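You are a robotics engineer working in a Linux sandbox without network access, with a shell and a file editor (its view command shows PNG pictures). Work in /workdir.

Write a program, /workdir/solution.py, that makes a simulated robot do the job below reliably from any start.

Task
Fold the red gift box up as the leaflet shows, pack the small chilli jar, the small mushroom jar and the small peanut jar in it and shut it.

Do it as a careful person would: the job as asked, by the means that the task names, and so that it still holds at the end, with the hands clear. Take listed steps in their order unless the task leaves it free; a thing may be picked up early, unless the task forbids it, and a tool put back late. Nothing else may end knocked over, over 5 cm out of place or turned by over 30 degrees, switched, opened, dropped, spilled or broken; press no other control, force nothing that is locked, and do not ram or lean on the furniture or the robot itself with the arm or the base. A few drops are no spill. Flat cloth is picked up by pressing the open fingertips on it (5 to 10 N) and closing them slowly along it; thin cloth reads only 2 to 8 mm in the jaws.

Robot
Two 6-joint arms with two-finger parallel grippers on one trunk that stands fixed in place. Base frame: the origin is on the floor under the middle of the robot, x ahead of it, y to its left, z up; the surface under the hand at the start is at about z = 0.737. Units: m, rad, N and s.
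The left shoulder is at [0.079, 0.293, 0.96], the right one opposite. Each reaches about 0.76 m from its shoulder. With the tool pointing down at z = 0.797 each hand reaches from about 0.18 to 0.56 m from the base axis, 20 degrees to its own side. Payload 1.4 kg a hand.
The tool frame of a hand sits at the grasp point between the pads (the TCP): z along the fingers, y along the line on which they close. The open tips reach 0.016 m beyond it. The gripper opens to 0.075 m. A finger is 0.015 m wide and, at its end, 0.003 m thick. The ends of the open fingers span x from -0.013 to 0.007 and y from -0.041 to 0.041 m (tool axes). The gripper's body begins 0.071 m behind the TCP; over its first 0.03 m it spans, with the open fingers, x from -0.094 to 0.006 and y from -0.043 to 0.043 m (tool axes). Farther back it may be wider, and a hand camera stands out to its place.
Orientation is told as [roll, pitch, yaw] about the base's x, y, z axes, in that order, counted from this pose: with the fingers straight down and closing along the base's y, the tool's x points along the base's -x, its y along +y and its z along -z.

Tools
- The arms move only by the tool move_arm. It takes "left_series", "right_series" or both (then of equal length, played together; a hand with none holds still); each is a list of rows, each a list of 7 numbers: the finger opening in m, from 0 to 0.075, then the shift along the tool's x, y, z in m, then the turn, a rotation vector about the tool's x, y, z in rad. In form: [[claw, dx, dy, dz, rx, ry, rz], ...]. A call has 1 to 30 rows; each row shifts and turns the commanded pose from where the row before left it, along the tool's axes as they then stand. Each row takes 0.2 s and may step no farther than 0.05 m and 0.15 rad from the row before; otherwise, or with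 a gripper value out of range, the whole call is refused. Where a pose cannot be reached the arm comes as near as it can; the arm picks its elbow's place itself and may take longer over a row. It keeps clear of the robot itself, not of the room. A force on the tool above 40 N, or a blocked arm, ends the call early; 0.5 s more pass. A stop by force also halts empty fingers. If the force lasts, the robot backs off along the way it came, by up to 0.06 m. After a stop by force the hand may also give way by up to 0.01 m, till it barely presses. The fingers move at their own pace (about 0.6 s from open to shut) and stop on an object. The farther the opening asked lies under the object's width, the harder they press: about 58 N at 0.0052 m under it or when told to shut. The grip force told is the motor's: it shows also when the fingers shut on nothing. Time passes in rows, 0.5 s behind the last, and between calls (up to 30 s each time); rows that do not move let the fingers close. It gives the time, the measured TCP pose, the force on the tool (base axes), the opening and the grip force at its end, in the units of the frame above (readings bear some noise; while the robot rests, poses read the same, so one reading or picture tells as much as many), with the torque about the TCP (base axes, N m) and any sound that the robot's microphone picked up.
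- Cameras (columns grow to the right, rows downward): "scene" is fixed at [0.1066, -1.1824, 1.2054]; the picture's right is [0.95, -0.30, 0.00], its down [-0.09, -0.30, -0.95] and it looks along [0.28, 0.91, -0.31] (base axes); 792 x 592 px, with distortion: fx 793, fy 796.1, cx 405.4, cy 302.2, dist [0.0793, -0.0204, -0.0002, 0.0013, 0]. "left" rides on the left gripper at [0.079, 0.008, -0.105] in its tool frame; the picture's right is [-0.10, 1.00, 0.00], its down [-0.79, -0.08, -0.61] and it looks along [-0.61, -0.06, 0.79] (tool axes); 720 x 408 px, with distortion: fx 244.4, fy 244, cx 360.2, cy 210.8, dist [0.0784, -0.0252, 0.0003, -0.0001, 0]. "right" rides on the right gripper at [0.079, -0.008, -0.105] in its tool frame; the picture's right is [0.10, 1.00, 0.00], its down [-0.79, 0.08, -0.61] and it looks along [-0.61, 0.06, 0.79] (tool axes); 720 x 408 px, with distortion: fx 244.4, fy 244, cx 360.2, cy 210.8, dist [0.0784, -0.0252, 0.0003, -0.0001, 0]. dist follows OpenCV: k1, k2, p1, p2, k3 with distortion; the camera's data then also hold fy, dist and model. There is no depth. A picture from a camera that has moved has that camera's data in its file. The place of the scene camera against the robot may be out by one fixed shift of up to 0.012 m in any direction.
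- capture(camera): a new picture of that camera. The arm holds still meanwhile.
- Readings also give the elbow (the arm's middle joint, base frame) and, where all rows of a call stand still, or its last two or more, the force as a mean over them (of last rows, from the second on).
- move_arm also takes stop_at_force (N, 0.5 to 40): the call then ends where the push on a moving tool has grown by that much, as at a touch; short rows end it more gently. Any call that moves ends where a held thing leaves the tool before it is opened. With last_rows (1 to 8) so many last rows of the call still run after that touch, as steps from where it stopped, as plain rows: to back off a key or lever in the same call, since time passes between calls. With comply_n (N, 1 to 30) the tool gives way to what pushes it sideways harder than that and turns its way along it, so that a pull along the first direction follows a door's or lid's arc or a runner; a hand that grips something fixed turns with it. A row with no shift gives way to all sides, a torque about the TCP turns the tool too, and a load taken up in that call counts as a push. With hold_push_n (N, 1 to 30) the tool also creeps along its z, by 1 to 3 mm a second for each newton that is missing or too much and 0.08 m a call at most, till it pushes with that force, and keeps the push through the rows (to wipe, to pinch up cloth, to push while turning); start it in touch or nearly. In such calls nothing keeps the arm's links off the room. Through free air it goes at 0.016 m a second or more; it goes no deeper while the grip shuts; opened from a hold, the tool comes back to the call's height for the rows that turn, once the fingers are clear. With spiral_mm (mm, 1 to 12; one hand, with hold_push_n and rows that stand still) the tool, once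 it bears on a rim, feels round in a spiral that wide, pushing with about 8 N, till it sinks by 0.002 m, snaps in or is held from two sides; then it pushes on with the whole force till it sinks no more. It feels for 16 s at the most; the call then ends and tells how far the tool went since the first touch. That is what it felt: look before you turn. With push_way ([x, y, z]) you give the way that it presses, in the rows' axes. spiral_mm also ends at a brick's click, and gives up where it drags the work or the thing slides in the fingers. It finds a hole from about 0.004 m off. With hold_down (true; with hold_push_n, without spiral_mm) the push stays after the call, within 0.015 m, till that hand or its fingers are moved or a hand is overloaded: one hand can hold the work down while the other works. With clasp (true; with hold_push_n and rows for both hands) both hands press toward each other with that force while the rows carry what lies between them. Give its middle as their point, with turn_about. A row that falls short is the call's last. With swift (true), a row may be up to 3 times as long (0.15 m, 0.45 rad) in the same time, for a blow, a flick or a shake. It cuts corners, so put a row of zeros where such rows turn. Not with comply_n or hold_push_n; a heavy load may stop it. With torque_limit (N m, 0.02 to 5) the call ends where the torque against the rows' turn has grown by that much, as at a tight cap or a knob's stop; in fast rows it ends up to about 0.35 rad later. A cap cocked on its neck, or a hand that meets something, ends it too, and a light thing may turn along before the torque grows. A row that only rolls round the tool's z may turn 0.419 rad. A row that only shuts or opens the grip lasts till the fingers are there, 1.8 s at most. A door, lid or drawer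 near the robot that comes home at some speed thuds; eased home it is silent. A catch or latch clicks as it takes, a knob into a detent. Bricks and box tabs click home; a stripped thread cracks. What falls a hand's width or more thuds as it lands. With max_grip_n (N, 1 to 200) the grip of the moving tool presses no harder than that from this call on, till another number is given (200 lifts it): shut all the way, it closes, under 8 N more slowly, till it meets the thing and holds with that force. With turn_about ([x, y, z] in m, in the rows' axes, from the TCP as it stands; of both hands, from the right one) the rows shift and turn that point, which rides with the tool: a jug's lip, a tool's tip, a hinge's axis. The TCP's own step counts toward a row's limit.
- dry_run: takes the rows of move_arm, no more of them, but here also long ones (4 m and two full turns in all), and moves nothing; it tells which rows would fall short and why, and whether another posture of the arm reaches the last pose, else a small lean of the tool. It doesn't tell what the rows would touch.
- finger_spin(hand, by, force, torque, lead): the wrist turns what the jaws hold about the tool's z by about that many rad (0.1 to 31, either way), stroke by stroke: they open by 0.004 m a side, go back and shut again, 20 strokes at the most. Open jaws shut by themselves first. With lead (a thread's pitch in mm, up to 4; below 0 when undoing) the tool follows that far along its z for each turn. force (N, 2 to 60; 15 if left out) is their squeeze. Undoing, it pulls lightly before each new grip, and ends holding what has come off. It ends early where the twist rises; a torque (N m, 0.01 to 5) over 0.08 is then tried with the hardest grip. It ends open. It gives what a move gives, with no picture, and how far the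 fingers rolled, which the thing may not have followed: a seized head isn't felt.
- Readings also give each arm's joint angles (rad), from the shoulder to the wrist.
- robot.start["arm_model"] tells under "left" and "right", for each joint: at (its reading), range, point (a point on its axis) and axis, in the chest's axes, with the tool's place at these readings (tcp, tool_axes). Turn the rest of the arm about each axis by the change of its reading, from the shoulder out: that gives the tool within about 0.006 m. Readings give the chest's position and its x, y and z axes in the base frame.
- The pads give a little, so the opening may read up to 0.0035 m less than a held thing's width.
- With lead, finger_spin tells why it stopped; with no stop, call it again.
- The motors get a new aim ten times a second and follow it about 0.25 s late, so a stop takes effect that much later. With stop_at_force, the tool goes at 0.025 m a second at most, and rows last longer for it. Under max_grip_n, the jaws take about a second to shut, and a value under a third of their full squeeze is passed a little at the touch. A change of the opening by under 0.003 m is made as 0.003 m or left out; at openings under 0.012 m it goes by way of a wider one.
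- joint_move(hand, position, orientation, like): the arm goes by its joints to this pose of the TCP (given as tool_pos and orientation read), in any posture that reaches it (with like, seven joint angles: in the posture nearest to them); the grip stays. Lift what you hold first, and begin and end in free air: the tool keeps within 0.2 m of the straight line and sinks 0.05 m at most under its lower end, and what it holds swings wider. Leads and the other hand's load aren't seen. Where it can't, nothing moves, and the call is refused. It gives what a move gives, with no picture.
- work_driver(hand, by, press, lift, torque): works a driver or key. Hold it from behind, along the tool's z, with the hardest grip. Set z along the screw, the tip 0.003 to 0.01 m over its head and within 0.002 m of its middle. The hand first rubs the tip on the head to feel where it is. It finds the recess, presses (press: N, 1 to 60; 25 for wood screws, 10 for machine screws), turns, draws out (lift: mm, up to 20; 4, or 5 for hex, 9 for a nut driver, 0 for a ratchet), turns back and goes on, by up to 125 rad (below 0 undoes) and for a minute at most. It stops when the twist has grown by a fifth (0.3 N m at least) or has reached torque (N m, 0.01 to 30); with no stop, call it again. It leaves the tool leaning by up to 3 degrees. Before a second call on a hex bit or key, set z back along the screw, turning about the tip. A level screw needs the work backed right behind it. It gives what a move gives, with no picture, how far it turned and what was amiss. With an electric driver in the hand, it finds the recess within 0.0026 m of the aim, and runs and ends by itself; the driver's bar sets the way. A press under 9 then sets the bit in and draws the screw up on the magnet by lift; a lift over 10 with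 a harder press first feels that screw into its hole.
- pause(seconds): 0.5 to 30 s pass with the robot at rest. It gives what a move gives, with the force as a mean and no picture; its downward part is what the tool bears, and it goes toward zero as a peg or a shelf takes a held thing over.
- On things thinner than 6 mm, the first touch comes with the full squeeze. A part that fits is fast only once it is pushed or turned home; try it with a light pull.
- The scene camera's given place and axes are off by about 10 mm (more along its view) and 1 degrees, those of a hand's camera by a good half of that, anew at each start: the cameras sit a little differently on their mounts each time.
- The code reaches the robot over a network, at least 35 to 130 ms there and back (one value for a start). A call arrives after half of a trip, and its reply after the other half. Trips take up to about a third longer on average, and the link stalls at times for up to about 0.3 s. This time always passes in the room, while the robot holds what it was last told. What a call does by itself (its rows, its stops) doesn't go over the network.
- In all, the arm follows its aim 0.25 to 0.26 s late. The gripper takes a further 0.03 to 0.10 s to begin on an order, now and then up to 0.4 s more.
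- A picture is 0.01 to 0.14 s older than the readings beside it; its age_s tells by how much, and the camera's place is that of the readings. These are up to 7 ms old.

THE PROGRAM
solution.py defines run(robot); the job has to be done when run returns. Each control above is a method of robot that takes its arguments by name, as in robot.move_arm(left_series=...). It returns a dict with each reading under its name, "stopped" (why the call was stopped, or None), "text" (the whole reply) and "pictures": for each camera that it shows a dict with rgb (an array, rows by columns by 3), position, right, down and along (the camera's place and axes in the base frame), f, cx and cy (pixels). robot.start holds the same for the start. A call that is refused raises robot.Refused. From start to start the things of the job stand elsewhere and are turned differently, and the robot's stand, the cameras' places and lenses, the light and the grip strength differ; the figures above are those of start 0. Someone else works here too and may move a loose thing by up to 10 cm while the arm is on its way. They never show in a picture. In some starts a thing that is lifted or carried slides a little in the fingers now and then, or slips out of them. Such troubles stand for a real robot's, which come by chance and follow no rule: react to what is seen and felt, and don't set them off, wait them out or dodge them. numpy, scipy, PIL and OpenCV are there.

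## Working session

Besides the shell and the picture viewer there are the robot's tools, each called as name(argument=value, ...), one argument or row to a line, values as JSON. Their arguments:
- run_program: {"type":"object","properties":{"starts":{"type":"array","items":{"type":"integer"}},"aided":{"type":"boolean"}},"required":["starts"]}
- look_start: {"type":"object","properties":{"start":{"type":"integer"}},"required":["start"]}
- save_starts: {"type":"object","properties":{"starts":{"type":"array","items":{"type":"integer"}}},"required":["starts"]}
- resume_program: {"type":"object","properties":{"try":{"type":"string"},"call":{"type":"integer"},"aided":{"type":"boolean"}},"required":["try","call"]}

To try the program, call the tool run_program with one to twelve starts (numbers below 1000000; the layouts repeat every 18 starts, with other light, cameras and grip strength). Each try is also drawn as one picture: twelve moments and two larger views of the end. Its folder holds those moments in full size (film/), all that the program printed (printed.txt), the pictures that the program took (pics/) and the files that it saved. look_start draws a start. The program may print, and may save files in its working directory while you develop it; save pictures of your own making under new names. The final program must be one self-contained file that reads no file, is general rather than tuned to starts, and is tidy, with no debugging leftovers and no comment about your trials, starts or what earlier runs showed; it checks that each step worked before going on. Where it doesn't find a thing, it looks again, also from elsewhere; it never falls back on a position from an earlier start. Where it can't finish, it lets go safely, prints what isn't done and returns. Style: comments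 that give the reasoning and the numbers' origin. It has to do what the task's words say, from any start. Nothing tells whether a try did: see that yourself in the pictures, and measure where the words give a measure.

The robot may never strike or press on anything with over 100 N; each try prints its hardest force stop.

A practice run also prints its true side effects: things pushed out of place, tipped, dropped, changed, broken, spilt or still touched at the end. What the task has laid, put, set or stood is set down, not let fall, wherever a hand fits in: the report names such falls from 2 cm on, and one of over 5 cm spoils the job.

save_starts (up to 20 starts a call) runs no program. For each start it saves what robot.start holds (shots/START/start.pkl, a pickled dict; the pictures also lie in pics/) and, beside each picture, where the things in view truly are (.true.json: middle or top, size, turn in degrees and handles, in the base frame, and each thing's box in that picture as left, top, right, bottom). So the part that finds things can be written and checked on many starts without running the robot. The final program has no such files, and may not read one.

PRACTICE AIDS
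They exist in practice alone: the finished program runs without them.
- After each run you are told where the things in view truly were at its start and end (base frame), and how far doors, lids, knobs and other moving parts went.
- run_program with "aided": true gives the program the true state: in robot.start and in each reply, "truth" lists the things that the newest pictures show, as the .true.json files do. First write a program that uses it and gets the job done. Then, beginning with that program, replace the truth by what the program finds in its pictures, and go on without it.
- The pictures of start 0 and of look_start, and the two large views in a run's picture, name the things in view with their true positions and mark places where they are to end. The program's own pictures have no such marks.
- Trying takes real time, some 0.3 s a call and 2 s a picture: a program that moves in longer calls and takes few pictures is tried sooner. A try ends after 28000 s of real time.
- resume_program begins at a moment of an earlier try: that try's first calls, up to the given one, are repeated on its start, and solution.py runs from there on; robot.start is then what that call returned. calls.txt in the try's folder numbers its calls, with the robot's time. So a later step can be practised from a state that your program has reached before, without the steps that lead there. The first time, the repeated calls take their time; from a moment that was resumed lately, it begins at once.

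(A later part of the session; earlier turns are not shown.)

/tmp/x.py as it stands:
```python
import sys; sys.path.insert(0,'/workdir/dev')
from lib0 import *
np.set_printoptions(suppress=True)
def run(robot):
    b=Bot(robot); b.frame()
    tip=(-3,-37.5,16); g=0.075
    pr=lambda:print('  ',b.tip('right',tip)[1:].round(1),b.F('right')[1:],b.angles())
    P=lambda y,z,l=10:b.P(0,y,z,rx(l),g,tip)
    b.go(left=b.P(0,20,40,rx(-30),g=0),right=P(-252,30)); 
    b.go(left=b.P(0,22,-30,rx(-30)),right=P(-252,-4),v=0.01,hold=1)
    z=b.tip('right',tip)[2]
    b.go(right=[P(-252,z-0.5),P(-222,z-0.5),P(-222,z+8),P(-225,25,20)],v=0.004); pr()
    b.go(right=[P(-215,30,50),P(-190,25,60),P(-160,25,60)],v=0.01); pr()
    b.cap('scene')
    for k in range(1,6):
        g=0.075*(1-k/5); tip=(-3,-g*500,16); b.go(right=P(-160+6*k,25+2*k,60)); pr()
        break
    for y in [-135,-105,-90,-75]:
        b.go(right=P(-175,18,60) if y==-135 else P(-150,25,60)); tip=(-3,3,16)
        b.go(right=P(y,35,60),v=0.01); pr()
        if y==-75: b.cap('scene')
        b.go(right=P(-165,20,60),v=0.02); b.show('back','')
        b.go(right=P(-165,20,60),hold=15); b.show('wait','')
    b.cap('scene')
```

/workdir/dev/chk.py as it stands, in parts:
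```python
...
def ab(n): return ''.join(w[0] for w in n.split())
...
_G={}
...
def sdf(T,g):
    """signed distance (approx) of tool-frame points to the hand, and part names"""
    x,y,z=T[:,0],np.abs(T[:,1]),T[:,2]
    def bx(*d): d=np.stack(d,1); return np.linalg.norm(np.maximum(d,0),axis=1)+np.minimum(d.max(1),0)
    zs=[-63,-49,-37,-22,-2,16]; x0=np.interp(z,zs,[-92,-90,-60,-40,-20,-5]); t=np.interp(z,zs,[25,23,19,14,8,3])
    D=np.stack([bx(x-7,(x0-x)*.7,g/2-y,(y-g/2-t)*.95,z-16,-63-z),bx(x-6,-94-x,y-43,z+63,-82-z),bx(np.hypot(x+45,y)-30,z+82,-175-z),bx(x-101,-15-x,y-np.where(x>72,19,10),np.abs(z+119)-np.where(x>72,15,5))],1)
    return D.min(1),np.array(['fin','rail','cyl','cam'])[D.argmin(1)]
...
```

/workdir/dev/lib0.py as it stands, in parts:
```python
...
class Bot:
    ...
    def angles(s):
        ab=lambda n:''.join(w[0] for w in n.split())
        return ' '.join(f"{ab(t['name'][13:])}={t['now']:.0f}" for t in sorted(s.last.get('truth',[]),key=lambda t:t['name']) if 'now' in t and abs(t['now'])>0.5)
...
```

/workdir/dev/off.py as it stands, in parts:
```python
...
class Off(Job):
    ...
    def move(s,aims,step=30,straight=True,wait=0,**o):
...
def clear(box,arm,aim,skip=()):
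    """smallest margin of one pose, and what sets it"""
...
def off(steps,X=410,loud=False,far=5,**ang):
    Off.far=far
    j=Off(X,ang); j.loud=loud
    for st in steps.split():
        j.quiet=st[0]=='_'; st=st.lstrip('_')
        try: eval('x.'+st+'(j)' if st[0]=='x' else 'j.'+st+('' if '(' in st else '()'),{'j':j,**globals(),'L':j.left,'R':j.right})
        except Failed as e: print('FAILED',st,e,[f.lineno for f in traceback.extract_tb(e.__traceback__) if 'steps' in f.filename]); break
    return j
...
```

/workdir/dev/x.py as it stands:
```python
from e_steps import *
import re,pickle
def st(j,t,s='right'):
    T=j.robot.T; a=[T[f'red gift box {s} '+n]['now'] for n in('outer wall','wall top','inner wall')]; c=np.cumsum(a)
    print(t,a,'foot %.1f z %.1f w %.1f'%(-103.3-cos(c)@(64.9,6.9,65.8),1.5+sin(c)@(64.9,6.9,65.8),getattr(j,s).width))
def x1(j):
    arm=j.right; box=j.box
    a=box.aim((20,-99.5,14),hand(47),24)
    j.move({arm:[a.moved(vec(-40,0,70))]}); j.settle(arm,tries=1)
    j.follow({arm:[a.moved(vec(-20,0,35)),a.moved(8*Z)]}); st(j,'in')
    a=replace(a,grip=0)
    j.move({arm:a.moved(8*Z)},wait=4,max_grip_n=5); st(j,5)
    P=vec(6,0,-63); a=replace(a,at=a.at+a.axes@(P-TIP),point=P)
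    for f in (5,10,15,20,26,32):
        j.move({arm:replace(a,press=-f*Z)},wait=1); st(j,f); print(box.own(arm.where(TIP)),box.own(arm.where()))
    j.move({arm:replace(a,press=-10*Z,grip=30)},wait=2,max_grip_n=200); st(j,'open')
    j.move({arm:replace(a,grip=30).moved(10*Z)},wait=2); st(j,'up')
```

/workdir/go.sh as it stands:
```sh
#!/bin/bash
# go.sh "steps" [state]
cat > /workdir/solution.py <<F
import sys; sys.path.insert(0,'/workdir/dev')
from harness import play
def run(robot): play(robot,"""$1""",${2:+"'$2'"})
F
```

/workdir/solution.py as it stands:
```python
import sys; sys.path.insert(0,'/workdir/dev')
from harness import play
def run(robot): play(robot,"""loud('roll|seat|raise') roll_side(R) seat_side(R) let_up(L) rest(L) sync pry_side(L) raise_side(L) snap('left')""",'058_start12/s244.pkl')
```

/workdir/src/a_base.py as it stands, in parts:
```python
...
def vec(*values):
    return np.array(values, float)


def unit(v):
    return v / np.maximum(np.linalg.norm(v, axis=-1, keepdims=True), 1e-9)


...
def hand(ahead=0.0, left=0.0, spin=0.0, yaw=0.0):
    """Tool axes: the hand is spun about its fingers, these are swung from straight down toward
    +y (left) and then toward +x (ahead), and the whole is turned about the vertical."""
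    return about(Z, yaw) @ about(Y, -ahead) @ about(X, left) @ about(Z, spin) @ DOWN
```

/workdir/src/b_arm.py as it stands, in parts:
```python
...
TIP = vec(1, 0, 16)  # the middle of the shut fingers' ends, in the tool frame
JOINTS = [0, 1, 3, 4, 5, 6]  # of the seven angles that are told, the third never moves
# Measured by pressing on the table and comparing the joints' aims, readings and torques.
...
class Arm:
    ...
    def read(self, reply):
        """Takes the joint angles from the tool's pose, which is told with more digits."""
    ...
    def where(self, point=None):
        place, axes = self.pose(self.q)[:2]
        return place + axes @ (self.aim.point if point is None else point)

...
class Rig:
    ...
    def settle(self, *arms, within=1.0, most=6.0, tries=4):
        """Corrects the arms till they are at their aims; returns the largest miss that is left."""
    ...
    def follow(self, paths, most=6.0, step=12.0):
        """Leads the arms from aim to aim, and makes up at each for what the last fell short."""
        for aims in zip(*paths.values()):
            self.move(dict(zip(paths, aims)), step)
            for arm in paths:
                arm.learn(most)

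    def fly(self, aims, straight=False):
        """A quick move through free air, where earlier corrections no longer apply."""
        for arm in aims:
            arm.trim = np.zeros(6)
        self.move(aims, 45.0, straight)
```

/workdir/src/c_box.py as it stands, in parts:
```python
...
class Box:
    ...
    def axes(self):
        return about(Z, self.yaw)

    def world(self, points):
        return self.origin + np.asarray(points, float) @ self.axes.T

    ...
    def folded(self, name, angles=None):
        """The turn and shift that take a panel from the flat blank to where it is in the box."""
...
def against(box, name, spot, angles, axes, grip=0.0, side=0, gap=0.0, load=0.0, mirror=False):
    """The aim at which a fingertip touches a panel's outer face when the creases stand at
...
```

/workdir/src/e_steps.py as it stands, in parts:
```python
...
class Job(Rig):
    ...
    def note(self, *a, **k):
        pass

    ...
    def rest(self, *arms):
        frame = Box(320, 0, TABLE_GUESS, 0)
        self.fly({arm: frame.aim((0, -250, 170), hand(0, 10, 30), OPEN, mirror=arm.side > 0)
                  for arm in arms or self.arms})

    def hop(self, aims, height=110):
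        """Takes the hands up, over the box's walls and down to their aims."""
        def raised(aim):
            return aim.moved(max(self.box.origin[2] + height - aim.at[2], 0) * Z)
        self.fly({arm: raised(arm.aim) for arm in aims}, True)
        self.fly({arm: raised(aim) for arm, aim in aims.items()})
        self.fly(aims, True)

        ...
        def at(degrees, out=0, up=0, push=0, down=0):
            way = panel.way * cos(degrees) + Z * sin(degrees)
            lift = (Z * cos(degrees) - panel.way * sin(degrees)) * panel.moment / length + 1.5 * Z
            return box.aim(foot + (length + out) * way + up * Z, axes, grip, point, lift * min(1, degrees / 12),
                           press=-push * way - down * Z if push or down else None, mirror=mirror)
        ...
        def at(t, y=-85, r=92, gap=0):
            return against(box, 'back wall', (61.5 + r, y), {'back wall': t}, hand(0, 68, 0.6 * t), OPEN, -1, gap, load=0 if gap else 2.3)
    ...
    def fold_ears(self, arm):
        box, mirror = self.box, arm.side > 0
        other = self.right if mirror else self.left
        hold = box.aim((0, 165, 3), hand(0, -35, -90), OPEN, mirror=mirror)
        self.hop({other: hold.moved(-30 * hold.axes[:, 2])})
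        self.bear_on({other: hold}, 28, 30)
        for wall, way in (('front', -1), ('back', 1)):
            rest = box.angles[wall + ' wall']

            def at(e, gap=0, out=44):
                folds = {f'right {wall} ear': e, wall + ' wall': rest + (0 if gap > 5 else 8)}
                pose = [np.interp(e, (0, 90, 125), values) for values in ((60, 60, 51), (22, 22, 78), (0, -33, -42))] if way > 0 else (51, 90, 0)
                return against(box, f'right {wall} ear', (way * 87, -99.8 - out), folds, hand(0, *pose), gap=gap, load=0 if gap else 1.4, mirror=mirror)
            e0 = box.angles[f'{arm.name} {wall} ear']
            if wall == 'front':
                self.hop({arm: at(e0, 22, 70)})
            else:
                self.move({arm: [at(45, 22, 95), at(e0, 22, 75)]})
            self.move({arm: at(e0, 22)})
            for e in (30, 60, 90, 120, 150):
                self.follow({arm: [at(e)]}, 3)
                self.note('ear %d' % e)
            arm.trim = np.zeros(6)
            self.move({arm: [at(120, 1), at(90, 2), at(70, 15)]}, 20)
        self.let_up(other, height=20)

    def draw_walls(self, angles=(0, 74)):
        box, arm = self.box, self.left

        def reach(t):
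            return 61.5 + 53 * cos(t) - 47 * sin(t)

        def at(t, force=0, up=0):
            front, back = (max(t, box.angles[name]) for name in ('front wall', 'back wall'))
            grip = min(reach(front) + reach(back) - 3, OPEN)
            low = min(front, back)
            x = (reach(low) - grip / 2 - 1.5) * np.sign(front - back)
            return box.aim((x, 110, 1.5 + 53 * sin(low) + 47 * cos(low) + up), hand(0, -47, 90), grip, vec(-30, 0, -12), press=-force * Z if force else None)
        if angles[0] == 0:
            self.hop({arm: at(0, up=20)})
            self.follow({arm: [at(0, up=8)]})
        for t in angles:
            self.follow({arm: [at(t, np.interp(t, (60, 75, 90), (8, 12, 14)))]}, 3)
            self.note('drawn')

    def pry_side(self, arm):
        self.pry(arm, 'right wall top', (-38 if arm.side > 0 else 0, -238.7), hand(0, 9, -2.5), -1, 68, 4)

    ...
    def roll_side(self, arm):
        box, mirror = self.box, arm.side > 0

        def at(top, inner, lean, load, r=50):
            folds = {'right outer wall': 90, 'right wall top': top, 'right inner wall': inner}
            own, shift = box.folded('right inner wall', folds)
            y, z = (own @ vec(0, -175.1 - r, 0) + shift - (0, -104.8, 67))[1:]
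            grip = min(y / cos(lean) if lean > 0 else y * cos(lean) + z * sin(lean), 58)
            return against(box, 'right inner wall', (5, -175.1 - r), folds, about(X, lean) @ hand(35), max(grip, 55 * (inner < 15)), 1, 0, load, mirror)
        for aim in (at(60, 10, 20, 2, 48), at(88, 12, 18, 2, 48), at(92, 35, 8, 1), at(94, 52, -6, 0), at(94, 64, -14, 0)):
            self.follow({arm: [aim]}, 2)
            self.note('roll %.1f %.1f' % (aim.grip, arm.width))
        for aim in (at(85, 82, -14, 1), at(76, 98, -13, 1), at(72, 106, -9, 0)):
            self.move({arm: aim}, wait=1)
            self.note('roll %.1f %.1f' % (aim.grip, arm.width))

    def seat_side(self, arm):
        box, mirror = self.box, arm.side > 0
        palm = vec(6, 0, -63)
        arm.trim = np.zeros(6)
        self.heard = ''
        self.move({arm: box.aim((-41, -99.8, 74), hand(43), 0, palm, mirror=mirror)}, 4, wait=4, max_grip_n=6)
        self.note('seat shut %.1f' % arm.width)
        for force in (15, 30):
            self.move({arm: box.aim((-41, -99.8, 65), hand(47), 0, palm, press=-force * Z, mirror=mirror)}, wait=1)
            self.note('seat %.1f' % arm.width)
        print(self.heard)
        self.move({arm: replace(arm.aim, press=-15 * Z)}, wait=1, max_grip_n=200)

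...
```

resume_program(
  try="058_start12",
  call=244,
  aided=true,
)

```text
start 12: the program ran to its end; ended at 409 s after 36 calls; force stops 0; side effects: giftbox right side is still touched; giftbox right inner is still touched; giftbox right roll is still touched; picture: runs/060_start12/film.png
truly, at the start (base frame, m): red gift box middle [0.41, 0.004, 0.737], turned -94.0 degrees; small chilli jar middle [0.498, 0.3, 0.755], turned -107.0 degrees; red gift box inside top [0.413, 0.003, 0.738], turned -94.0 degrees; small mushroom jar middle [0.661, 0.23, 0.755], turned -100.0 degrees; small peanut jar middle [0.446, -0.357, 0.755], turned 10.0 degrees; red gift box right front ear middle [0.309, -0.118, 0.737], turned to -0.0 degrees (shut 90.0, open 0.0); red gift box left front ear middle [0.325, 0.137, 0.737], turned to -0.0 degrees (shut 90.0, open 0.0); red gift box front wall middle [0.316, 0.01, 0.737], turned to 0.0 degrees (shut 90.0, open 0.0); red gift box right outer wall middle [0.401, -0.132, 0.737], turned to 0.0 degrees (shut 90.0, open 0.0); red gift box left outer wall middle [0.418, 0.139, 0.737], turned to 0.0 degrees (shut 90.0, open 0.0); red gift box left wall top middle [0.421, 0.175, 0.737], turned to 0.0 degrees (shut 90.0, open 0.0); red gift box right wall top middle [0.399, -0.168, 0.737], turned to 0.0 degrees (shut 90.0, open 0.0); red gift box left inner wall middle [0.423, 0.21, 0.737], turned to 0.0 degrees (shut 90.0, open 0.0); red gift box right inner wall middle [0.396, -0.203, 0.737], turned to 0.0 degrees (shut 90.0, open 0.0); red gift box right back ear middle [0.494, -0.129, 0.737], turned to 0.0 degrees (shut 90.0, open 0.0); red gift box left back ear middle [0.51, 0.125, 0.737], turned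 to 0.0 degrees (shut 90.0, open 0.0)
truly, at the end (base frame, m): red gift box middle [0.377, 0.002, 0.738], turned -87.0 degrees; small chilli jar middle [0.52, 0.279, 0.755], turned -101.0 degrees; red gift box inside top [0.381, 0.002, 0.74], turned -87.0 degrees; small mushroom jar middle [0.661, 0.23, 0.755], turned -100.0 degrees; small peanut jar middle [0.447, -0.357, 0.755], turned 10.0 degrees; red gift box right outer wall middle [0.382, -0.101, 0.771], turned to 90.2 degrees (shut 90.0, open 0.0); red gift box right inner wall middle [0.382, -0.095, 0.771], turned to 89.9 degrees (shut 90.0, open 0.0); red gift box right front ear middle [0.346, -0.1, 0.77], turned to 89.8 degrees (shut 90.0, open 0.0); red gift box right wall top middle [0.381, -0.098, 0.803], turned to 90.6 degrees (shut 90.0, open 0.0); red gift box right back ear middle [0.417, -0.096, 0.772], turned to 89.8 degrees (shut 90.0, open 0.0); red gift box left lid wing middle [0.435, 0.122, 0.866], turned to 0.0 degrees (shut 90.0, open 0.0); red gift box left front ear middle [0.333, 0.109, 0.77], turned to 70.2 degrees (shut 90.0, open 0.0); red gift box left back ear middle [0.407, 0.113, 0.772], turned to 71.2 degrees (shut 90.0, open 0.0); red gift box left outer wall middle [0.37, 0.138, 0.739], turned to 0.0 degrees (shut 90.0, open 0.0); red gift box front wall middle [0.313, -0.002, 0.769], turned to 86.7 degrees (shut 90.0, open 0.0); red gift box left wall top middle [0.368, 0.173, 0.74], turned to 20.9 degrees (shut 90.0, open 0.0)
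truly, parts that move: red gift box right front ear turns from 90 (shut) to 0 (open) degrees: -0 at the start, -0 to 91.3 on the way, 89.8 at the end; red gift box left front ear turns from 90 (shut) to 0 (open) degrees: -0 at the start, -0 to 73.4 on the way, 70.2 at the end; red gift box front wall turns from 90 (shut) to 0 (open) degrees: 0 at the start, 0 to 86.7 on the way, 86.7 at the end; red gift box right outer wall turns from 90 (shut) to 0 (open) degrees: 0 at the start, 0 to 90.4 on the way, 90.2 at the end; red gift box left outer wall turns from 90 (shut) to 0 (open) degrees: 0 at the start, 0 to 12.8 on the way, 0 at the end; red gift box left wall top turns from 90 (shut) to 0 (open) degrees: 0 at the start, -0.1 to 42.4 on the way, 20.9 at the end; red gift box right wall top turns from 90 (shut) to 0 (open) degrees: 0 at the start, 0 to 95.8 on the way, 90.6 at the end; red gift box left inner wall turns from 90 (shut) to 0 (open) degrees: 0 at the start, 0 to 14.4 on the way, 0.3 at the end
245 roll 55.4 55.4 Le(2,2,6)F(0,-5,-15) Re(-1,-8,-2)F(2,4,-6) row=90 rwt=55 riw=14
246 roll 58.0 58.5 Re(-1,-5,-3)F(1,2,-3) fw=85 rwt=92
247 roll 49.7 49.7 Re(3,-1,5)F(1,2,-5) rfe=91 rwt=94 riw=28
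248 roll 41.7 41.1 Re(6,1,5)F(-0,1,-1) bw=86 rbe=90 riw=48
249 roll 39.0 38.0 Re(6,2,5)F(-1,1,-1) rwt=96 riw=60
250 roll 32.2 32.0 Re(6,3,5)F(-1,-0,-4) rwt=86 riw=78
    ## 251 move_arm 363.0 stopped in row 2 (right hand): the held thing left the tool; the commanded pose is now the measured one ["right joints allow a turn about the tool's z of: [1.396, -2.793]"]
    ## 252 joint_move 363.9 None []
    ## 253 joint_move 364.7 None []
254 roll 25.4 24.2 Re(9,6,8)F(-1,-0,-5) bw=84 lfe=73 lbe=73 rfe=90 rwt=74 riw=98 box(3,3,0,1,0)
    ## 255 move_arm 367.7 stopped in row 2 (right hand): the held thing left the tool; the commanded pose is now the measured one ["right joints allow a turn about the tool's z of: [1.396, -2.793]"]
    ## 256 joint_move 368.6 None []
    ## 257 joint_move 369.4 None []
258 roll 18.7 18.5 Re(-7,2,-6)F(-0,0,-0) bw=87 rwt=79 riw=100
258 == roll_side(R) t=28 fw=84 bw=87 l=-2 lfe=73 lbe=73 rfe=90 rbe=90 row=90 rwt=79 riw=100 rlw=13
    ## heard: click, click
259 seat shut 9.1 Re(-8,-1,-4)F(2,-1,1) box(5,2,0,2,0)
260 seat 9.4 Re(-7,2,3)F(3,-1,-18) lfe=71 rwt=91 riw=90
261 seat 9.1 Re(-10,2,-2)F(2,-2,-31)
heard: click, click
262 == seat_side(R) t=40 fw=85 bw=88 l=-2 lfe=71 lbe=72 rfe=90 rbe=90 row=90 rwt=90 riw=90 rlw=13
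263 == let_up(L) t=43 fw=86 bw=88 l=-2 lfe=70 lbe=71 rfe=90 rbe=90 row=90 rwt=90 riw=90 rlw=13
264 == rest(L) t=50 fw=86 bw=88 lfe=70 lbe=71 rfe=90 rbe=90 row=90 rwt=90 riw=90 rlw=13
273 == pry_side(L) t=79 fw=86 bw=88 lfe=70 lbe=71 low=0 lwt=17 liw=2 rfe=90 rbe=90 row=90 rwt=90 riw=90 rlw=13
275 raise Le(-0,-1,3)F(-0,-1,0) box(3,-0,0,-0,1)
276 raise Le(1,-1,-2)F(-0,-1,0) low=13 lwt=28 liw=6
277 raise Le(1,1,-1)F(-0,-1,0) low=0 lwt=21 liw=0
278 raise Le(-0,-2,3)F(1,-2,-2)
279 raise Le(-2,0,-3)F(-0,0,1)
279 == raise_side(L) t=100 fw=87 bw=88 lfe=70 lbe=71 lwt=21 rfe=90 rbe=90 row=90 rwt=91 riw=90 rlw=13
```

```bash
cd /workdir
cat > dev/t.py <<'E'
from off import *
import itertools
for wall,way,ang,G in (('front',-1,{'back wall':63,'front wall':60},((35,43,51),(70,90,110),(0,10,20,30,40))),('back',1,{'back wall':52,'front wall':66,'right front ear':88},((35,43,51,58),(60,78,95),(-30,-42,-55,-70)))):
 b=Box(360,0,740,0); b.angles.update({'right lid wing':16,**ang}); n=f'right {wall} ear'
 for e in (120,150,175):
  o=[]
  for lean,spin,yaw in itertools.product(*G):
    a=against(b,n,(way*87,-144),{n:e},hand(0,lean,spin,yaw))
    Q,sh=b.folded(n,a.folds); d=sdf((b.world(chk._G[n]@Q.T+sh)-a.at+a.axes@a.point)@a.axes,0)[0].min()-1.5
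    if d>-2: o.append((*clear(b,R,a,(ab(n),wall[0]+'w')),lean,spin,yaw))
  print(wall,e,*['%.0f%s(%d,%d,%d)'%v for v in sorted(o)[::-1][:9]])
E
python3 dev/t.py
```

```text
front 120 41row(35,70,40) 41row(35,90,0) 41row(35,70,30) 41row(35,90,10) 40row(35,90,20) 40row(35,90,30) 40row(43,90,0) 40row(35,70,20) 40row(43,90,10)
front 150 45row(35,90,0) 45row(43,90,0) 45row(35,70,30) 45row(35,70,20) 45row(35,70,40) 45row(35,90,10) 45row(43,90,10) 45row(35,70,10) 45row(35,90,20)
front 175 39Tfi(35,90,0) 39Tfi(35,90,40) 39Tfi(35,90,10) 39Tfi(35,90,30) 39Tfi(35,90,20) 39Tfi(35,70,0) 38Tfi(35,70,10) 38Tfi(35,110,20) 38Tfi(35,70,20)
back 120 42l(35,78,-30) 40l(35,78,-42) 39l(35,78,-55) 38l(43,60,-42) 38rfe(35,95,-30) 38rfe(43,78,-30) 37fw(35,95,-70) 37l(35,60,-55) 36rfe(35,95,-42)
back 150 35l(35,95,-30) 33l(35,95,-42) 32l(43,78,-30) 32l(43,95,-55) 32l(35,78,-30) 31rfe(43,95,-42) 31l(35,95,-55) 30l(43,78,-42) 30riw(51,78,-42)
back 175 23l(43,95,-30) 22l(43,95,-42) 22l(43,95,-55) 21riw(51,95,-30) 20row(51,95,-42) 20l(35,95,-30) 20l(35,95,-42) 20row(51,95,-55) 20l(35,95,-55)
```

```bash
cd /workdir && tail -1 runs/048_start12/solution.py; python3 - <<'E'
s=open('src/e_steps.py').read()
s=s.replace("rest + (0 if gap > 5 else 8)}","rest + (0 if gap > 5 else np.interp(e, (90, 150), (8, -6)))}")
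s=s.replace("pose = [np.interp(e, (0, 90, 125), values) for values in ((60, 60, 51), (22, 22, 78), (0, -33, -42))] if way > 0 else (51, 90, 0)","pose = [np.interp(e, (0, 90, 125, 175), values) for values in (((60, 60, 51, 48), (22, 22, 78, 95), (0, -33, -42, -45)) if way > 0 else ((51, 51, 51, 45), (90,) * 4, (0, 0, 0, 10)))]")
s=s.replace("for e in (30, 60, 90, 120, 150):","for e in (30, 60, 90, 120, 150, 176):").replace("[at(120, 1), at(90, 2), at(70, 15)]","[at(150, 1), at(120, 1), at(95, 3), at(78, 15)]")
s=s.replace("""        for aim in (at(85, 82, -14, 1), at(76, 98, -13, 1), at(72, 106, -9, 0)):
            self.move({arm: aim}, wait=1)
            self.note('roll %.1f %.1f' % (aim.grip, arm.width))
""","""        self.move({arm: [at(90, 73, -14, 1), at(85, 82, -14, 1), at(80, 90, -14, 1), at(76, 98, -13, 1), at(74, 102, -11, 1), at(72, 106, -9, 0)]}, 4, wait=1)
        self.note('roll %.1f' % arm.width)
""").replace("(-41, -99.8","(-35, -99.8")
open('src/e_steps.py','w').write(s)
E
python3 dev/off.py "fold_ears(R) fold_ears(L) rest draw_walls() pry_side(R)" X=360 bw=56 fw=69 rfe=20 rlw=16 far=8 | sed -E 's/ [LR]:[lr](fe|be|ow|wt|iw)\/f[-+0-9]*=-?[0-9]+//g' | grep =
```

```text
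def run(robot): play(robot,"""loud('drawn|roll') sync fold_ears(R) sync fold_ears(L) rest sync draw_walls sync pry_side(R) raise_side(R) draw_walls((82,89,94)) sync roll_side(R) snap('scene')""",'043_start12/s169.pkl')
fold_ears:225 {'rfe': 78, 'fw': 69} R:fw/f-3=7
fold_ears:225 {'rbe': 78, 'bw': 56} R:bw/f-7=8
fold_ears:225 {'lfe': 78, 'fw': 69} L:fw/f-5=7
fold_ears:225 {'lbe': 78, 'bw': 56} L:bw/f-8=8
```

```bash
cd /workdir && ./go.sh "loud('ear 176|seat') sync fold_ears(R) sync fold_ears(L) rest sync draw_walls sync pry_side(R) raise_side(R) draw_walls((82,89,94)) sync roll_side(R) seat_side(R) let_up(L) rest(L) sync pry_side(L) raise_side(L) snap('scene')" 043_start12/s169.pkl
```

```text
(no output)
```

resume_program(
  try="043_start12",
  call=169,
  aided=true,
)

```text
start 12: the program ran to its end; ended at 235 s after 1 calls; force stops 0; side effects: none; picture: runs/061_start12/film.png
truly, at the start (base frame, m): red gift box middle [0.41, 0.004, 0.737], turned -94.0 degrees; small chilli jar middle [0.498, 0.3, 0.755], turned -107.0 degrees; red gift box inside top [0.413, 0.003, 0.738], turned -94.0 degrees; small mushroom jar middle [0.661, 0.23, 0.755], turned -100.0 degrees; small peanut jar middle [0.446, -0.357, 0.755], turned 10.0 degrees; red gift box right front ear middle [0.309, -0.118, 0.737], turned to -0.0 degrees (shut 90.0, open 0.0); red gift box left front ear middle [0.325, 0.137, 0.737], turned to -0.0 degrees (shut 90.0, open 0.0); red gift box front wall middle [0.316, 0.01, 0.737], turned to 0.0 degrees (shut 90.0, open 0.0); red gift box right outer wall middle [0.401, -0.132, 0.737], turned to 0.0 degrees (shut 90.0, open 0.0); red gift box left outer wall middle [0.418, 0.139, 0.737], turned to 0.0 degrees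 (shut 90.0, open 0.0); red gift box left wall top middle [0.421, 0.175, 0.737], turned to 0.0 degrees (shut 90.0, open 0.0); red gift box right wall top middle [0.399, -0.168, 0.737], turned to 0.0 degrees (shut 90.0, open 0.0); red gift box left inner wall middle [0.423, 0.21, 0.737], turned to 0.0 degrees (shut 90.0, open 0.0); red gift box right inner wall middle [0.396, -0.203, 0.737], turned to 0.0 degrees (shut 90.0, open 0.0); red gift box right back ear middle [0.494, -0.129, 0.737], turned to 0.0 degrees (shut 90.0, open 0.0); red gift box left back ear middle [0.51, 0.125, 0.737], turned to 0.0 degrees (shut 90.0, open 0.0)
truly, at the end (base frame, m): red gift box middle [0.368, 0.001, 0.737], turned -89.0 degrees; red gift box inside top [0.372, 0.001, 0.738], turned -89.0 degrees; small mushroom jar middle [0.661, 0.23, 0.755], turned -100.0 degrees; small peanut jar middle [0.446, -0.357, 0.755], turned 10.0 degrees; red gift box left front ear middle [0.293, 0.128, 0.766], turned to -1.1 degrees (shut 90.0, open 0.0); red gift box left wall top middle [0.365, 0.173, 0.737], turned to 0.3 degrees (shut 90.0, open 0.0); red gift box left outer wall middle [0.366, 0.137, 0.737], turned to 0.2 degrees (shut 90.0, open 0.0); red gift box left inner wall middle [0.365, 0.209, 0.738], turned to 0.2 degrees (shut 90.0, open 0.0); red gift box front wall middle [0.295, 0.0, 0.767], turned to 68.9 degrees (shut 90.0, open 0.0); red gift box left back ear middle [0.442, 0.13, 0.764], turned to -1.2 degrees (shut 90.0, open 0.0); red gift box right inner wall middle [0.37, -0.206, 0.739], turned to 1.2 degrees (shut 90.0, open 0.0); red gift box right front ear middle [0.3, -0.127, 0.767], turned to 8.3 degrees (shut 90.0, open 0.0); red gift box right wall top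 middle [0.37, -0.17, 0.737], turned to 1.2 degrees (shut 90.0, open 0.0); red gift box right lid wing middle [0.482, -0.113, 0.852], turned to 13.3 degrees (shut 90.0, open 0.0); red gift box left lid wing middle [0.484, 0.119, 0.849], turned to 0.0 degrees (shut 90.0, open 0.0); red gift box right outer wall middle [0.369, -0.135, 0.737], turned to 0.3 degrees (shut 90.0, open 0.0)
truly, parts that move: red gift box right front ear turns from 90 (shut) to 0 (open) degrees: -0 at the start, -0 to 8.3 on the way, 8.3 at the end; red gift box left front ear turns from 90 (shut) to 0 (open) degrees: -0 at the start, -1.1 to -0 on the way, -1.1 at the end; red gift box front wall turns from 90 (shut) to 0 (open) degrees: 0 at the start, 0 to 68.9 on the way, 68.9 at the end; red gift box right outer wall turns from 90 (shut) to 0 (open) degrees: 0 at the start, 0 to 0.3 on the way, 0.3 at the end; red gift box left outer wall turns from 90 (shut) to 0 (open) degrees: 0 at the start, 0 to 0.2 on the way, 0.2 at the end; red gift box left wall top turns from 90 (shut) to 0 (open) degrees: 0 at the start, 0 to 0.3 on the way, 0.3 at the end; red gift box right wall top turns from 90 (shut) to 0 (open) degrees: 0 at the start, 0 to 1.2 on the way, 1.2 at the end; red gift box left inner wall turns from 90 (shut) to 0 (open) degrees: 0 at the start, 0 to 0.2 on the way, 0.2 at the end
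SyntaxError('unterminated string literal (detected at line 1)', ('<string>', 1, 8, "j.loud('ear", 1, 8)) []
169 fail Le(-1,0,-0)F(0,0,1) Re(1,0,-2)F(-0,-0,0) fw=69 bw=63 lfe=-1 rfe=8 rlw=13
```

```bash
cd /workdir && sed -i 's/ear 176/ear.176/' solution.py
```

```text
(no output)
```

resume_program(
  try="043_start12",
  call=169,
  aided=true,
)

```text
start 12: the program ran to its end; ended at 375 s after 89 calls; force stops 1, the hardest at 40 N; side effects: giftbox right roll is still touched; giftbox right inner is still touched; giftbox left back ear is still touched; picture: runs/062_start12/film.png
truly, at the start (base frame, m): red gift box middle [0.41, 0.004, 0.737], turned -94.0 degrees; small chilli jar middle [0.498, 0.3, 0.755], turned -107.0 degrees; red gift box inside top [0.413, 0.003, 0.738], turned -94.0 degrees; small mushroom jar middle [0.661, 0.23, 0.755], turned -100.0 degrees; small peanut jar middle [0.446, -0.357, 0.755], turned 10.0 degrees; red gift box right front ear middle [0.309, -0.118, 0.737], turned to -0.0 degrees (shut 90.0, open 0.0); red gift box left front ear middle [0.325, 0.137, 0.737], turned to -0.0 degrees (shut 90.0, open 0.0); red gift box front wall middle [0.316, 0.01, 0.737], turned to 0.0 degrees (shut 90.0, open 0.0); red gift box right outer wall middle [0.401, -0.132, 0.737], turned to 0.0 degrees (shut 90.0, open 0.0); red gift box left outer wall middle [0.418, 0.139, 0.737], turned to 0.0 degrees (shut 90.0, open 0.0); red gift box left wall top middle [0.421, 0.175, 0.737], turned to 0.0 degrees (shut 90.0, open 0.0); red gift box right wall top middle [0.399, -0.168, 0.737], turned to 0.0 degrees (shut 90.0, open 0.0); red gift box left inner wall middle [0.423, 0.21, 0.737], turned to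 0.0 degrees (shut 90.0, open 0.0); red gift box right inner wall middle [0.396, -0.203, 0.737], turned to 0.0 degrees (shut 90.0, open 0.0); red gift box right back ear middle [0.494, -0.129, 0.737], turned to 0.0 degrees (shut 90.0, open 0.0); red gift box left back ear middle [0.51, 0.125, 0.737], turned to 0.0 degrees (shut 90.0, open 0.0)
truly, at the end (base frame, m): red gift box middle [0.388, 0.017, 0.737], turned -80.0 degrees; red gift box inside top [0.392, 0.018, 0.738], turned -80.0 degrees; small mushroom jar middle [0.661, 0.23, 0.755], turned -100.0 degrees; small peanut jar middle [0.447, -0.354, 0.755], turned 2.0 degrees; red gift box right wall top middle [0.406, -0.088, 0.805], turned to 25.6 degrees (shut 90.0, open 0.0); red gift box right inner wall middle [0.401, -0.055, 0.81], turned to 64.2 degrees (shut 90.0, open 0.0); red gift box right back ear middle [0.441, -0.076, 0.77], turned to 89.0 degrees (shut 90.0, open 0.0); red gift box right outer wall middle [0.406, -0.087, 0.77], turned to 86.2 degrees (shut 90.0, open 0.0); red gift box left front ear middle [0.321, 0.108, 0.777], turned to 88.6 degrees (shut 90.0, open 0.0); red gift box left back ear middle [0.409, 0.119, 0.77], turned to 95.9 degrees (shut 90.0, open 0.0); red gift box right lid wing middle [0.479, -0.085, 0.862], turned to 3.9 degrees (shut 90.0, open 0.0); red gift box right front ear middle [0.355, -0.09, 0.777], turned to 88.9 degrees (shut 90.0, open 0.0); red gift box left outer wall middle [0.366, 0.151, 0.737], turned to 0.4 degrees (shut 90.0, open 0.0); red gift box front wall middle [0.313, 0.004, 0.766], turned to 62.8 degrees (shut 90.0, open 0.0); red gift box back wall middle [0.452, 0.028, 0.769], turned to 85.0 degrees (shut 90.0, open 0.0); red gift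 box left lid wing middle [0.441, 0.144, 0.862], turned to 0.0 degrees (shut 90.0, open 0.0)
truly, parts that move: red gift box right front ear turns from 90 (shut) to 0 (open) degrees: -0 at the start, -0 to 172 on the way, 88.9 at the end; red gift box left front ear turns from 90 (shut) to 0 (open) degrees: -0 at the start, -1.1 to 171.9 on the way, 88.6 at the end; red gift box front wall turns from 90 (shut) to 0 (open) degrees: 0 at the start, 0 to 92.2 on the way, 62.8 at the end; red gift box right outer wall turns from 90 (shut) to 0 (open) degrees: 0 at the start, -0.1 to 90.9 on the way, 86.2 at the end; red gift box left outer wall turns from 90 (shut) to 0 (open) degrees: 0 at the start, -0.1 to 3.5 on the way, 0.4 at the end; red gift box left wall top turns from 90 (shut) to 0 (open) degrees: 0 at the start, -0.1 to 0.3 on the way, -0.1 at the end; red gift box right wall top turns from 90 (shut) to 0 (open) degrees: 0 at the start, 0 to 54.5 on the way, 25.6 at the end; red gift box left inner wall turns from 90 (shut) to 0 (open) degrees: 0 at the start, 0 to 0.2 on the way, 0.1 at the end
185 ear 176 Re(2,-1,-0)F(-1,1,-2) fw=63 rfe=172
194 ear 176 Re(2,-3,2)F(2,1,-2) bw=50 rbe=172
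196 == fold_ears(R) t=51 fw=63 bw=50 rfe=89 rbe=88 rlw=13
212 ear 176 Le(3,1,1)F(-1,-2,-3) fw=61 lfe=172
221 ear 176 Le(4,3,3)F(3,-2,-4) bw=39 lbe=172
223 == fold_ears(L) t=104 fw=62 bw=48 lfe=89 lbe=89 rfe=89 rbe=88 rlw=13
224 == rest t=106 fw=62 bw=48 lfe=89 lbe=89 rfe=89 rbe=88 rlw=13
230 == draw_walls t=112 fw=62 bw=69 lfe=89 lbe=92 rfe=89 rbe=88 rlw=13
239 == pry_side(R) t=131 fw=61 bw=69 lfe=90 lbe=92 rfe=89 rbe=88 row=-0 rwt=19 riw=1 rlw=13
245 == raise_side(R) t=145 fw=61 bw=70 lfe=90 lbe=92 rfe=89 rbe=88 row=81 rwt=35 riw=7 rlw=11
248 == draw_walls((82,89,94)) t=149 fw=61 bw=92 lfe=89 lbe=90 rfe=89 rbe=89 row=81 rwt=35 riw=7 rlw=-4
254 == roll_side(R) t=162 fw=63 bw=91 l=-2 lfe=90 lbe=102 rfe=92 rbe=100 row=91 rwt=14 riw=96 rlw=-2
255 seat shut 18.2 Re(36,22,41)F(4,3,-19) rbe=90 rwt=16 riw=92
256 seat 18.2 Re(32,24,41)F(8,5,-33)
    ## 257 move_arm 374.9 stopped in row 3 (right hand): the force on the tool passed its limit at 40 N (the readings are from after the stop); the commanded pose is now the measured one ["right joints allow a turn about the tool's z of: [1.396, -2.793]", 'stops so far: 1, the hardest at 40 N']
Failed('a move ended early: stopped in row 3 (right hand): the force on the tool passed its limit at 40 N (the readings are from after the stop); the commanded pose is now the measured one') [('seat_side', 285), ('move', 225), ('play', 257)]
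257 fail Le(4,-4,9)F(1,-3,-18) Re(0,0,0)F(0,0,0) fw=63 bw=84 l=-2 lfe=89 lbe=96 rfe=89 rbe=89 row=86 rwt=25 riw=64 rlw=4 box(23,14,0,9,0)
```

```bash
cd /workdir
python3 - <<'E'
s=open('src/e_steps.py').read()
a=s.index('    def draw_walls'); b=s.index('    def pry_side')
s=s[:a]+'''    def draw_front(self):
        box, arm = self.box, self.left

        def at(t, up=0, force=0):
            folds = {'front wall': t, 'right front ear': 90}
            own, shift = box.folded('right front ear', folds)
            spot = own @ vec(-122.7, -128, 1.5) + shift
            press = force * unit(vec(-61.5, spot[1], 1.5) - spot) if force else None
            return box.aim(spot + up * Z, hand(47), 30, PALM, press=press, mirror=True, folds=folds)
        t0 = box.angles['front wall']
        self.hop({arm: at(t0, 65)}, 150)
        self.follow({arm: [at(t0, 30), at(t0, 6)]})
        for t in (t0, 75, 86):
            self.follow({arm: [at(t, force=9)]}, 3)
            self.note('drawn')
        self.settle(arm, most=3)
        self.note('drawn')

    def draw_back(self):
        box, arm = self.box, self.right

        def at(t, y=-75, gap=0):
            load = 0 if gap else 0.8
            return against(box, 'lid', (61.5 + 115, y), {'back wall': t, 'lid': 3 * load}, hand(np.clip(52 - t / 2, 0, 30), 72), gap=gap, load=load)
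        t0 = box.angles['back wall']
        self.fly({arm: at(t0, -180, 22)})
        self.move({arm: at(t0, gap=22)})
        for t in (65, 84):
            self.follow({arm: [at(t)]})
        self.settle(arm)
        self.note('drawn')
        self.move({self.left: replace(self.left.aim, grip=0)}, wait=3)
        self.left.trim = np.zeros(6)
        self.move({self.left: replace(self.left.aim, at=self.left.where(), press=-18 * Z)})
        self.note('drawn %.1f' % self.left.width)
        self.move({arm: [at(84, gap=15), at(84, -180, 15)]})
        self.rest(arm)

'''+s[b:]
s=s.replace("        palm = vec(6, 0, -63)\n","").replace(", palm,",", PALM,")
open('src/e_steps.py','w').write(s)
s=open('src/b_arm.py').read()
s=s.replace("JOINTS = [","PALM = vec(6, 0, -63)  # the edge of the gripper's body between the fingers, on the camera's side\nJOINTS = [",1)
open('src/b_arm.py','w').write(s)
E
cat > chk.sh <<'E'
#!/bin/bash
python3 /workdir/dev/off.py "$@" | sed -E 's/ [LR]:[lr](fe|be|ow|wt|iw)\/f[-+0-9]*=-?[0-9]+//g' | grep -E '=|FAIL'
E
chmod +x chk.sh; ./chk.sh "draw_front draw_back set(fw=86,bw=84) pry_side(R) set(rwt=17) raise_side(R) roll_side(R) set(row=90,rwt=90,riw=90) seat_side(R) unclamp(L) rest(L)" X=368 bw=48 fw=62 fe=89 be=89 rlw=13 far=10
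```

```text
draw_front:239 {'fw': 62, 'lfe': 90} L:lfe/rail=4
draw_front:241 {'fw': 62, 'lfe': 90} L:lfe/rail=-1
draw_back:253 {'bw': 48, 'l': 0} L:lfe/rail=-0
draw_back:254 {'bw': 48, 'l': 0} R:rlw/rail=-7 R:l/f25=9
draw_back:256 {'bw': 65, 'l': 2} R:rlw/f67=-12 R:l/f20=-5
draw_back:256 {'bw': 84, 'l': 2} R:rlw/f61=-9
draw_back:259 {'fw': 86, 'lfe': 90} R:l/f20=-2 R:rlw/f21=-2
draw_back:263 {'bw': 84, 'l': 0} R:l/f21=2 R:rlw/f21=2
pry_side:267  R:rlw/f+66=-12
pry_side:267  R:rlw/f+69=-11
unclamp:312 {'fw': 86, 'lfe': 90} L:lfe/rail=-0
unclamp:313 {'fw': 86, 'lfe': 90} L:lfe/rail=6
```

```bash
cd /workdir && sed -i "s/(-38 if arm.side > 0 else 0, -238.7)/(-38, -238.7)/" src/e_steps.py; cat > dev/t.py <<'E'
from off import *
import itertools
b=Box(370,0,740,0); b.angles.update({'right lid wing':13,'front wall':86,'right front ear':89,'right back ear':89}); n='lid'
for t in (48,66,84):
  o=[]
  for ah,lean,spin,yaw in itertools.product((-20,0,20),(60,72,84),(0,45,90),(0,12,25)):
    a=against(b,n,(176,-80),{'back wall':t},hand(ah,lean,spin,yaw))
    Q,sh=b.folded(n,a.folds); d=sdf((b.world(chk._G[n]@Q.T+sh)-a.at+a.axes@a.point)@a.axes,0)[0].min()-1.5
    if d>-2: o.append((*clear(b,R,a,('l',)),ah,lean,spin,yaw))
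  print(t,*['%.0f%s(%d,%d,%d,%d)'%v for v in sorted(o)[::-1][:12]])
E
python3 dev/t.py
```

```text
48 -1rlw(-20,84,0,0) -99reach(20,84,0,25) -99reach(20,84,0,12) -99reach(20,72,0,25) -99reach(0,84,45,25) -99reach(0,84,0,25) -99reach(0,84,0,12) -99reach(0,72,0,25) -99reach(-20,84,45,25) -99reach(-20,84,45,12) -99reach(-20,84,0,25) -99reach(-20,84,0,12)
66 -0rlw(-20,84,0,0) -0rlw(0,72,0,12) -1rlw(-20,72,0,0) -1rlw(-20,60,0,0) -2rlw(0,84,0,0) -3rlw(0,60,0,12) -99reach(20,84,45,25) -99reach(20,84,0,25) -99reach(20,84,0,12) -99reach(20,72,0,25) -99reach(0,84,45,25) -99reach(0,84,45,12)
84 2rlw(0,72,0,12) 1rlw(0,60,0,12) 1rlw(-20,60,0,0) 0rlw(-20,72,0,0) 0rlw(-20,60,90,12) 0rlw(20,60,0,25) -0rlw(-20,84,0,0) -0rlw(0,72,45,12) -0rlw(-20,60,45,0) -0rlw(0,84,0,0) -1rlw(0,72,0,0) -1rlw(-20,72,45,0)
```

```bash
cd /workdir && python3 - <<'E'
s=open('src/e_steps.py').read()
s=s.replace("{'back wall': t, 'lid': 3 * load}, hand(np.clip(52 - t / 2, 0, 30), 72)","{'back wall': t, 'lid': 3 * load}, hand(np.interp(t, (48, 84), (24, 5)), 74, 0, np.interp(t, (48, 84), (0, 14)))")
s=s.replace("at(t0, -180, 22)","at(t0, -180, 28)").replace("at(t0, gap=22)","at(t0, gap=28)")
open('src/e_steps.py','w').write(s)
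E
./chk.sh "draw_front draw_back set(fw=86,bw=84) pry_side(R) set(rwt=17) raise_side(R)" X=372 bw=48 fw=62 fe=89 be=89 rlw=13 far=10
./go.sh "loud('drawn|raise|roll|seat') sync draw_front draw_back sync snap('scene') pry_side(R) raise_side(R) sync roll_side(R) seat_side(R) unclamp(L) rest(L) sync pry_side(L) raise_side(L)" 062_start12/s224.pkl
```

```text
draw_front:239 {'fw': 62, 'lfe': 90} L:lfe/rail=4
draw_front:241 {'fw': 62, 'lfe': 90} L:lfe/rail=-1
draw_back:253 {'bw': 48, 'l': 0} L:lfe/rail=-0
draw_back:254 {'bw': 48, 'l': 0} R:rlw/rail=-7
draw_back:256 {'bw': 65, 'l': 2} R:l/f19=-3
draw_back:256 {'bw': 84, 'l': 2} R:rlw/rail=-4
draw_back:259 {'fw': 86, 'lfe': 90} R:rlw/f18=3
FAILED draw_back the right hand does not reach [ 468. -180.  853.] [263]
```

```bash
cd /workdir && python3 - <<'E'
s=open('src/e_steps.py').read()
s=s.replace("def at(t, y=-75, gap=0):","def at(t, y=-82, gap=0):").replace("np.interp(t, (48, 84), (0, 14)))","np.interp(t, (48, 84), (0, 14)) * (y > -100))").replace("[at(84, gap=15), at(84, -180, 15)]","[at(84, gap=8), at(84, -175, 15)]")
open('src/e_steps.py','w').write(s)
E
./chk.sh "_draw_front draw_back set(fw=86,bw=84) pry_side(R) set(rwt=17) raise_side(R)" X=372 bw=48 fw=62 fe=89 be=89 rlw=13 far=10
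```

```text
draw_back:253 {'bw': 48, 'l': 0} L:lfe/rail=-0
draw_back:254 {'bw': 48, 'l': 0} R:rlw/rail=-1
draw_back:256 {'bw': 65, 'l': 2} R:rlw/f66=-4 R:l/f11=-2
draw_back:256 {'bw': 84, 'l': 2} R:rlw/f11=-2
draw_back:259 {'fw': 86, 'lfe': 90} R:rlw/f10=2
draw_back:263 {'bw': 84, 'l': 0} R:l/f3=4 R:rlw/f9=5
draw_back:264  R:rlw/f+-10=9
pry_side:267  R:rlw/rail=3
pry_side:267  R:rlw/f+78=2
```

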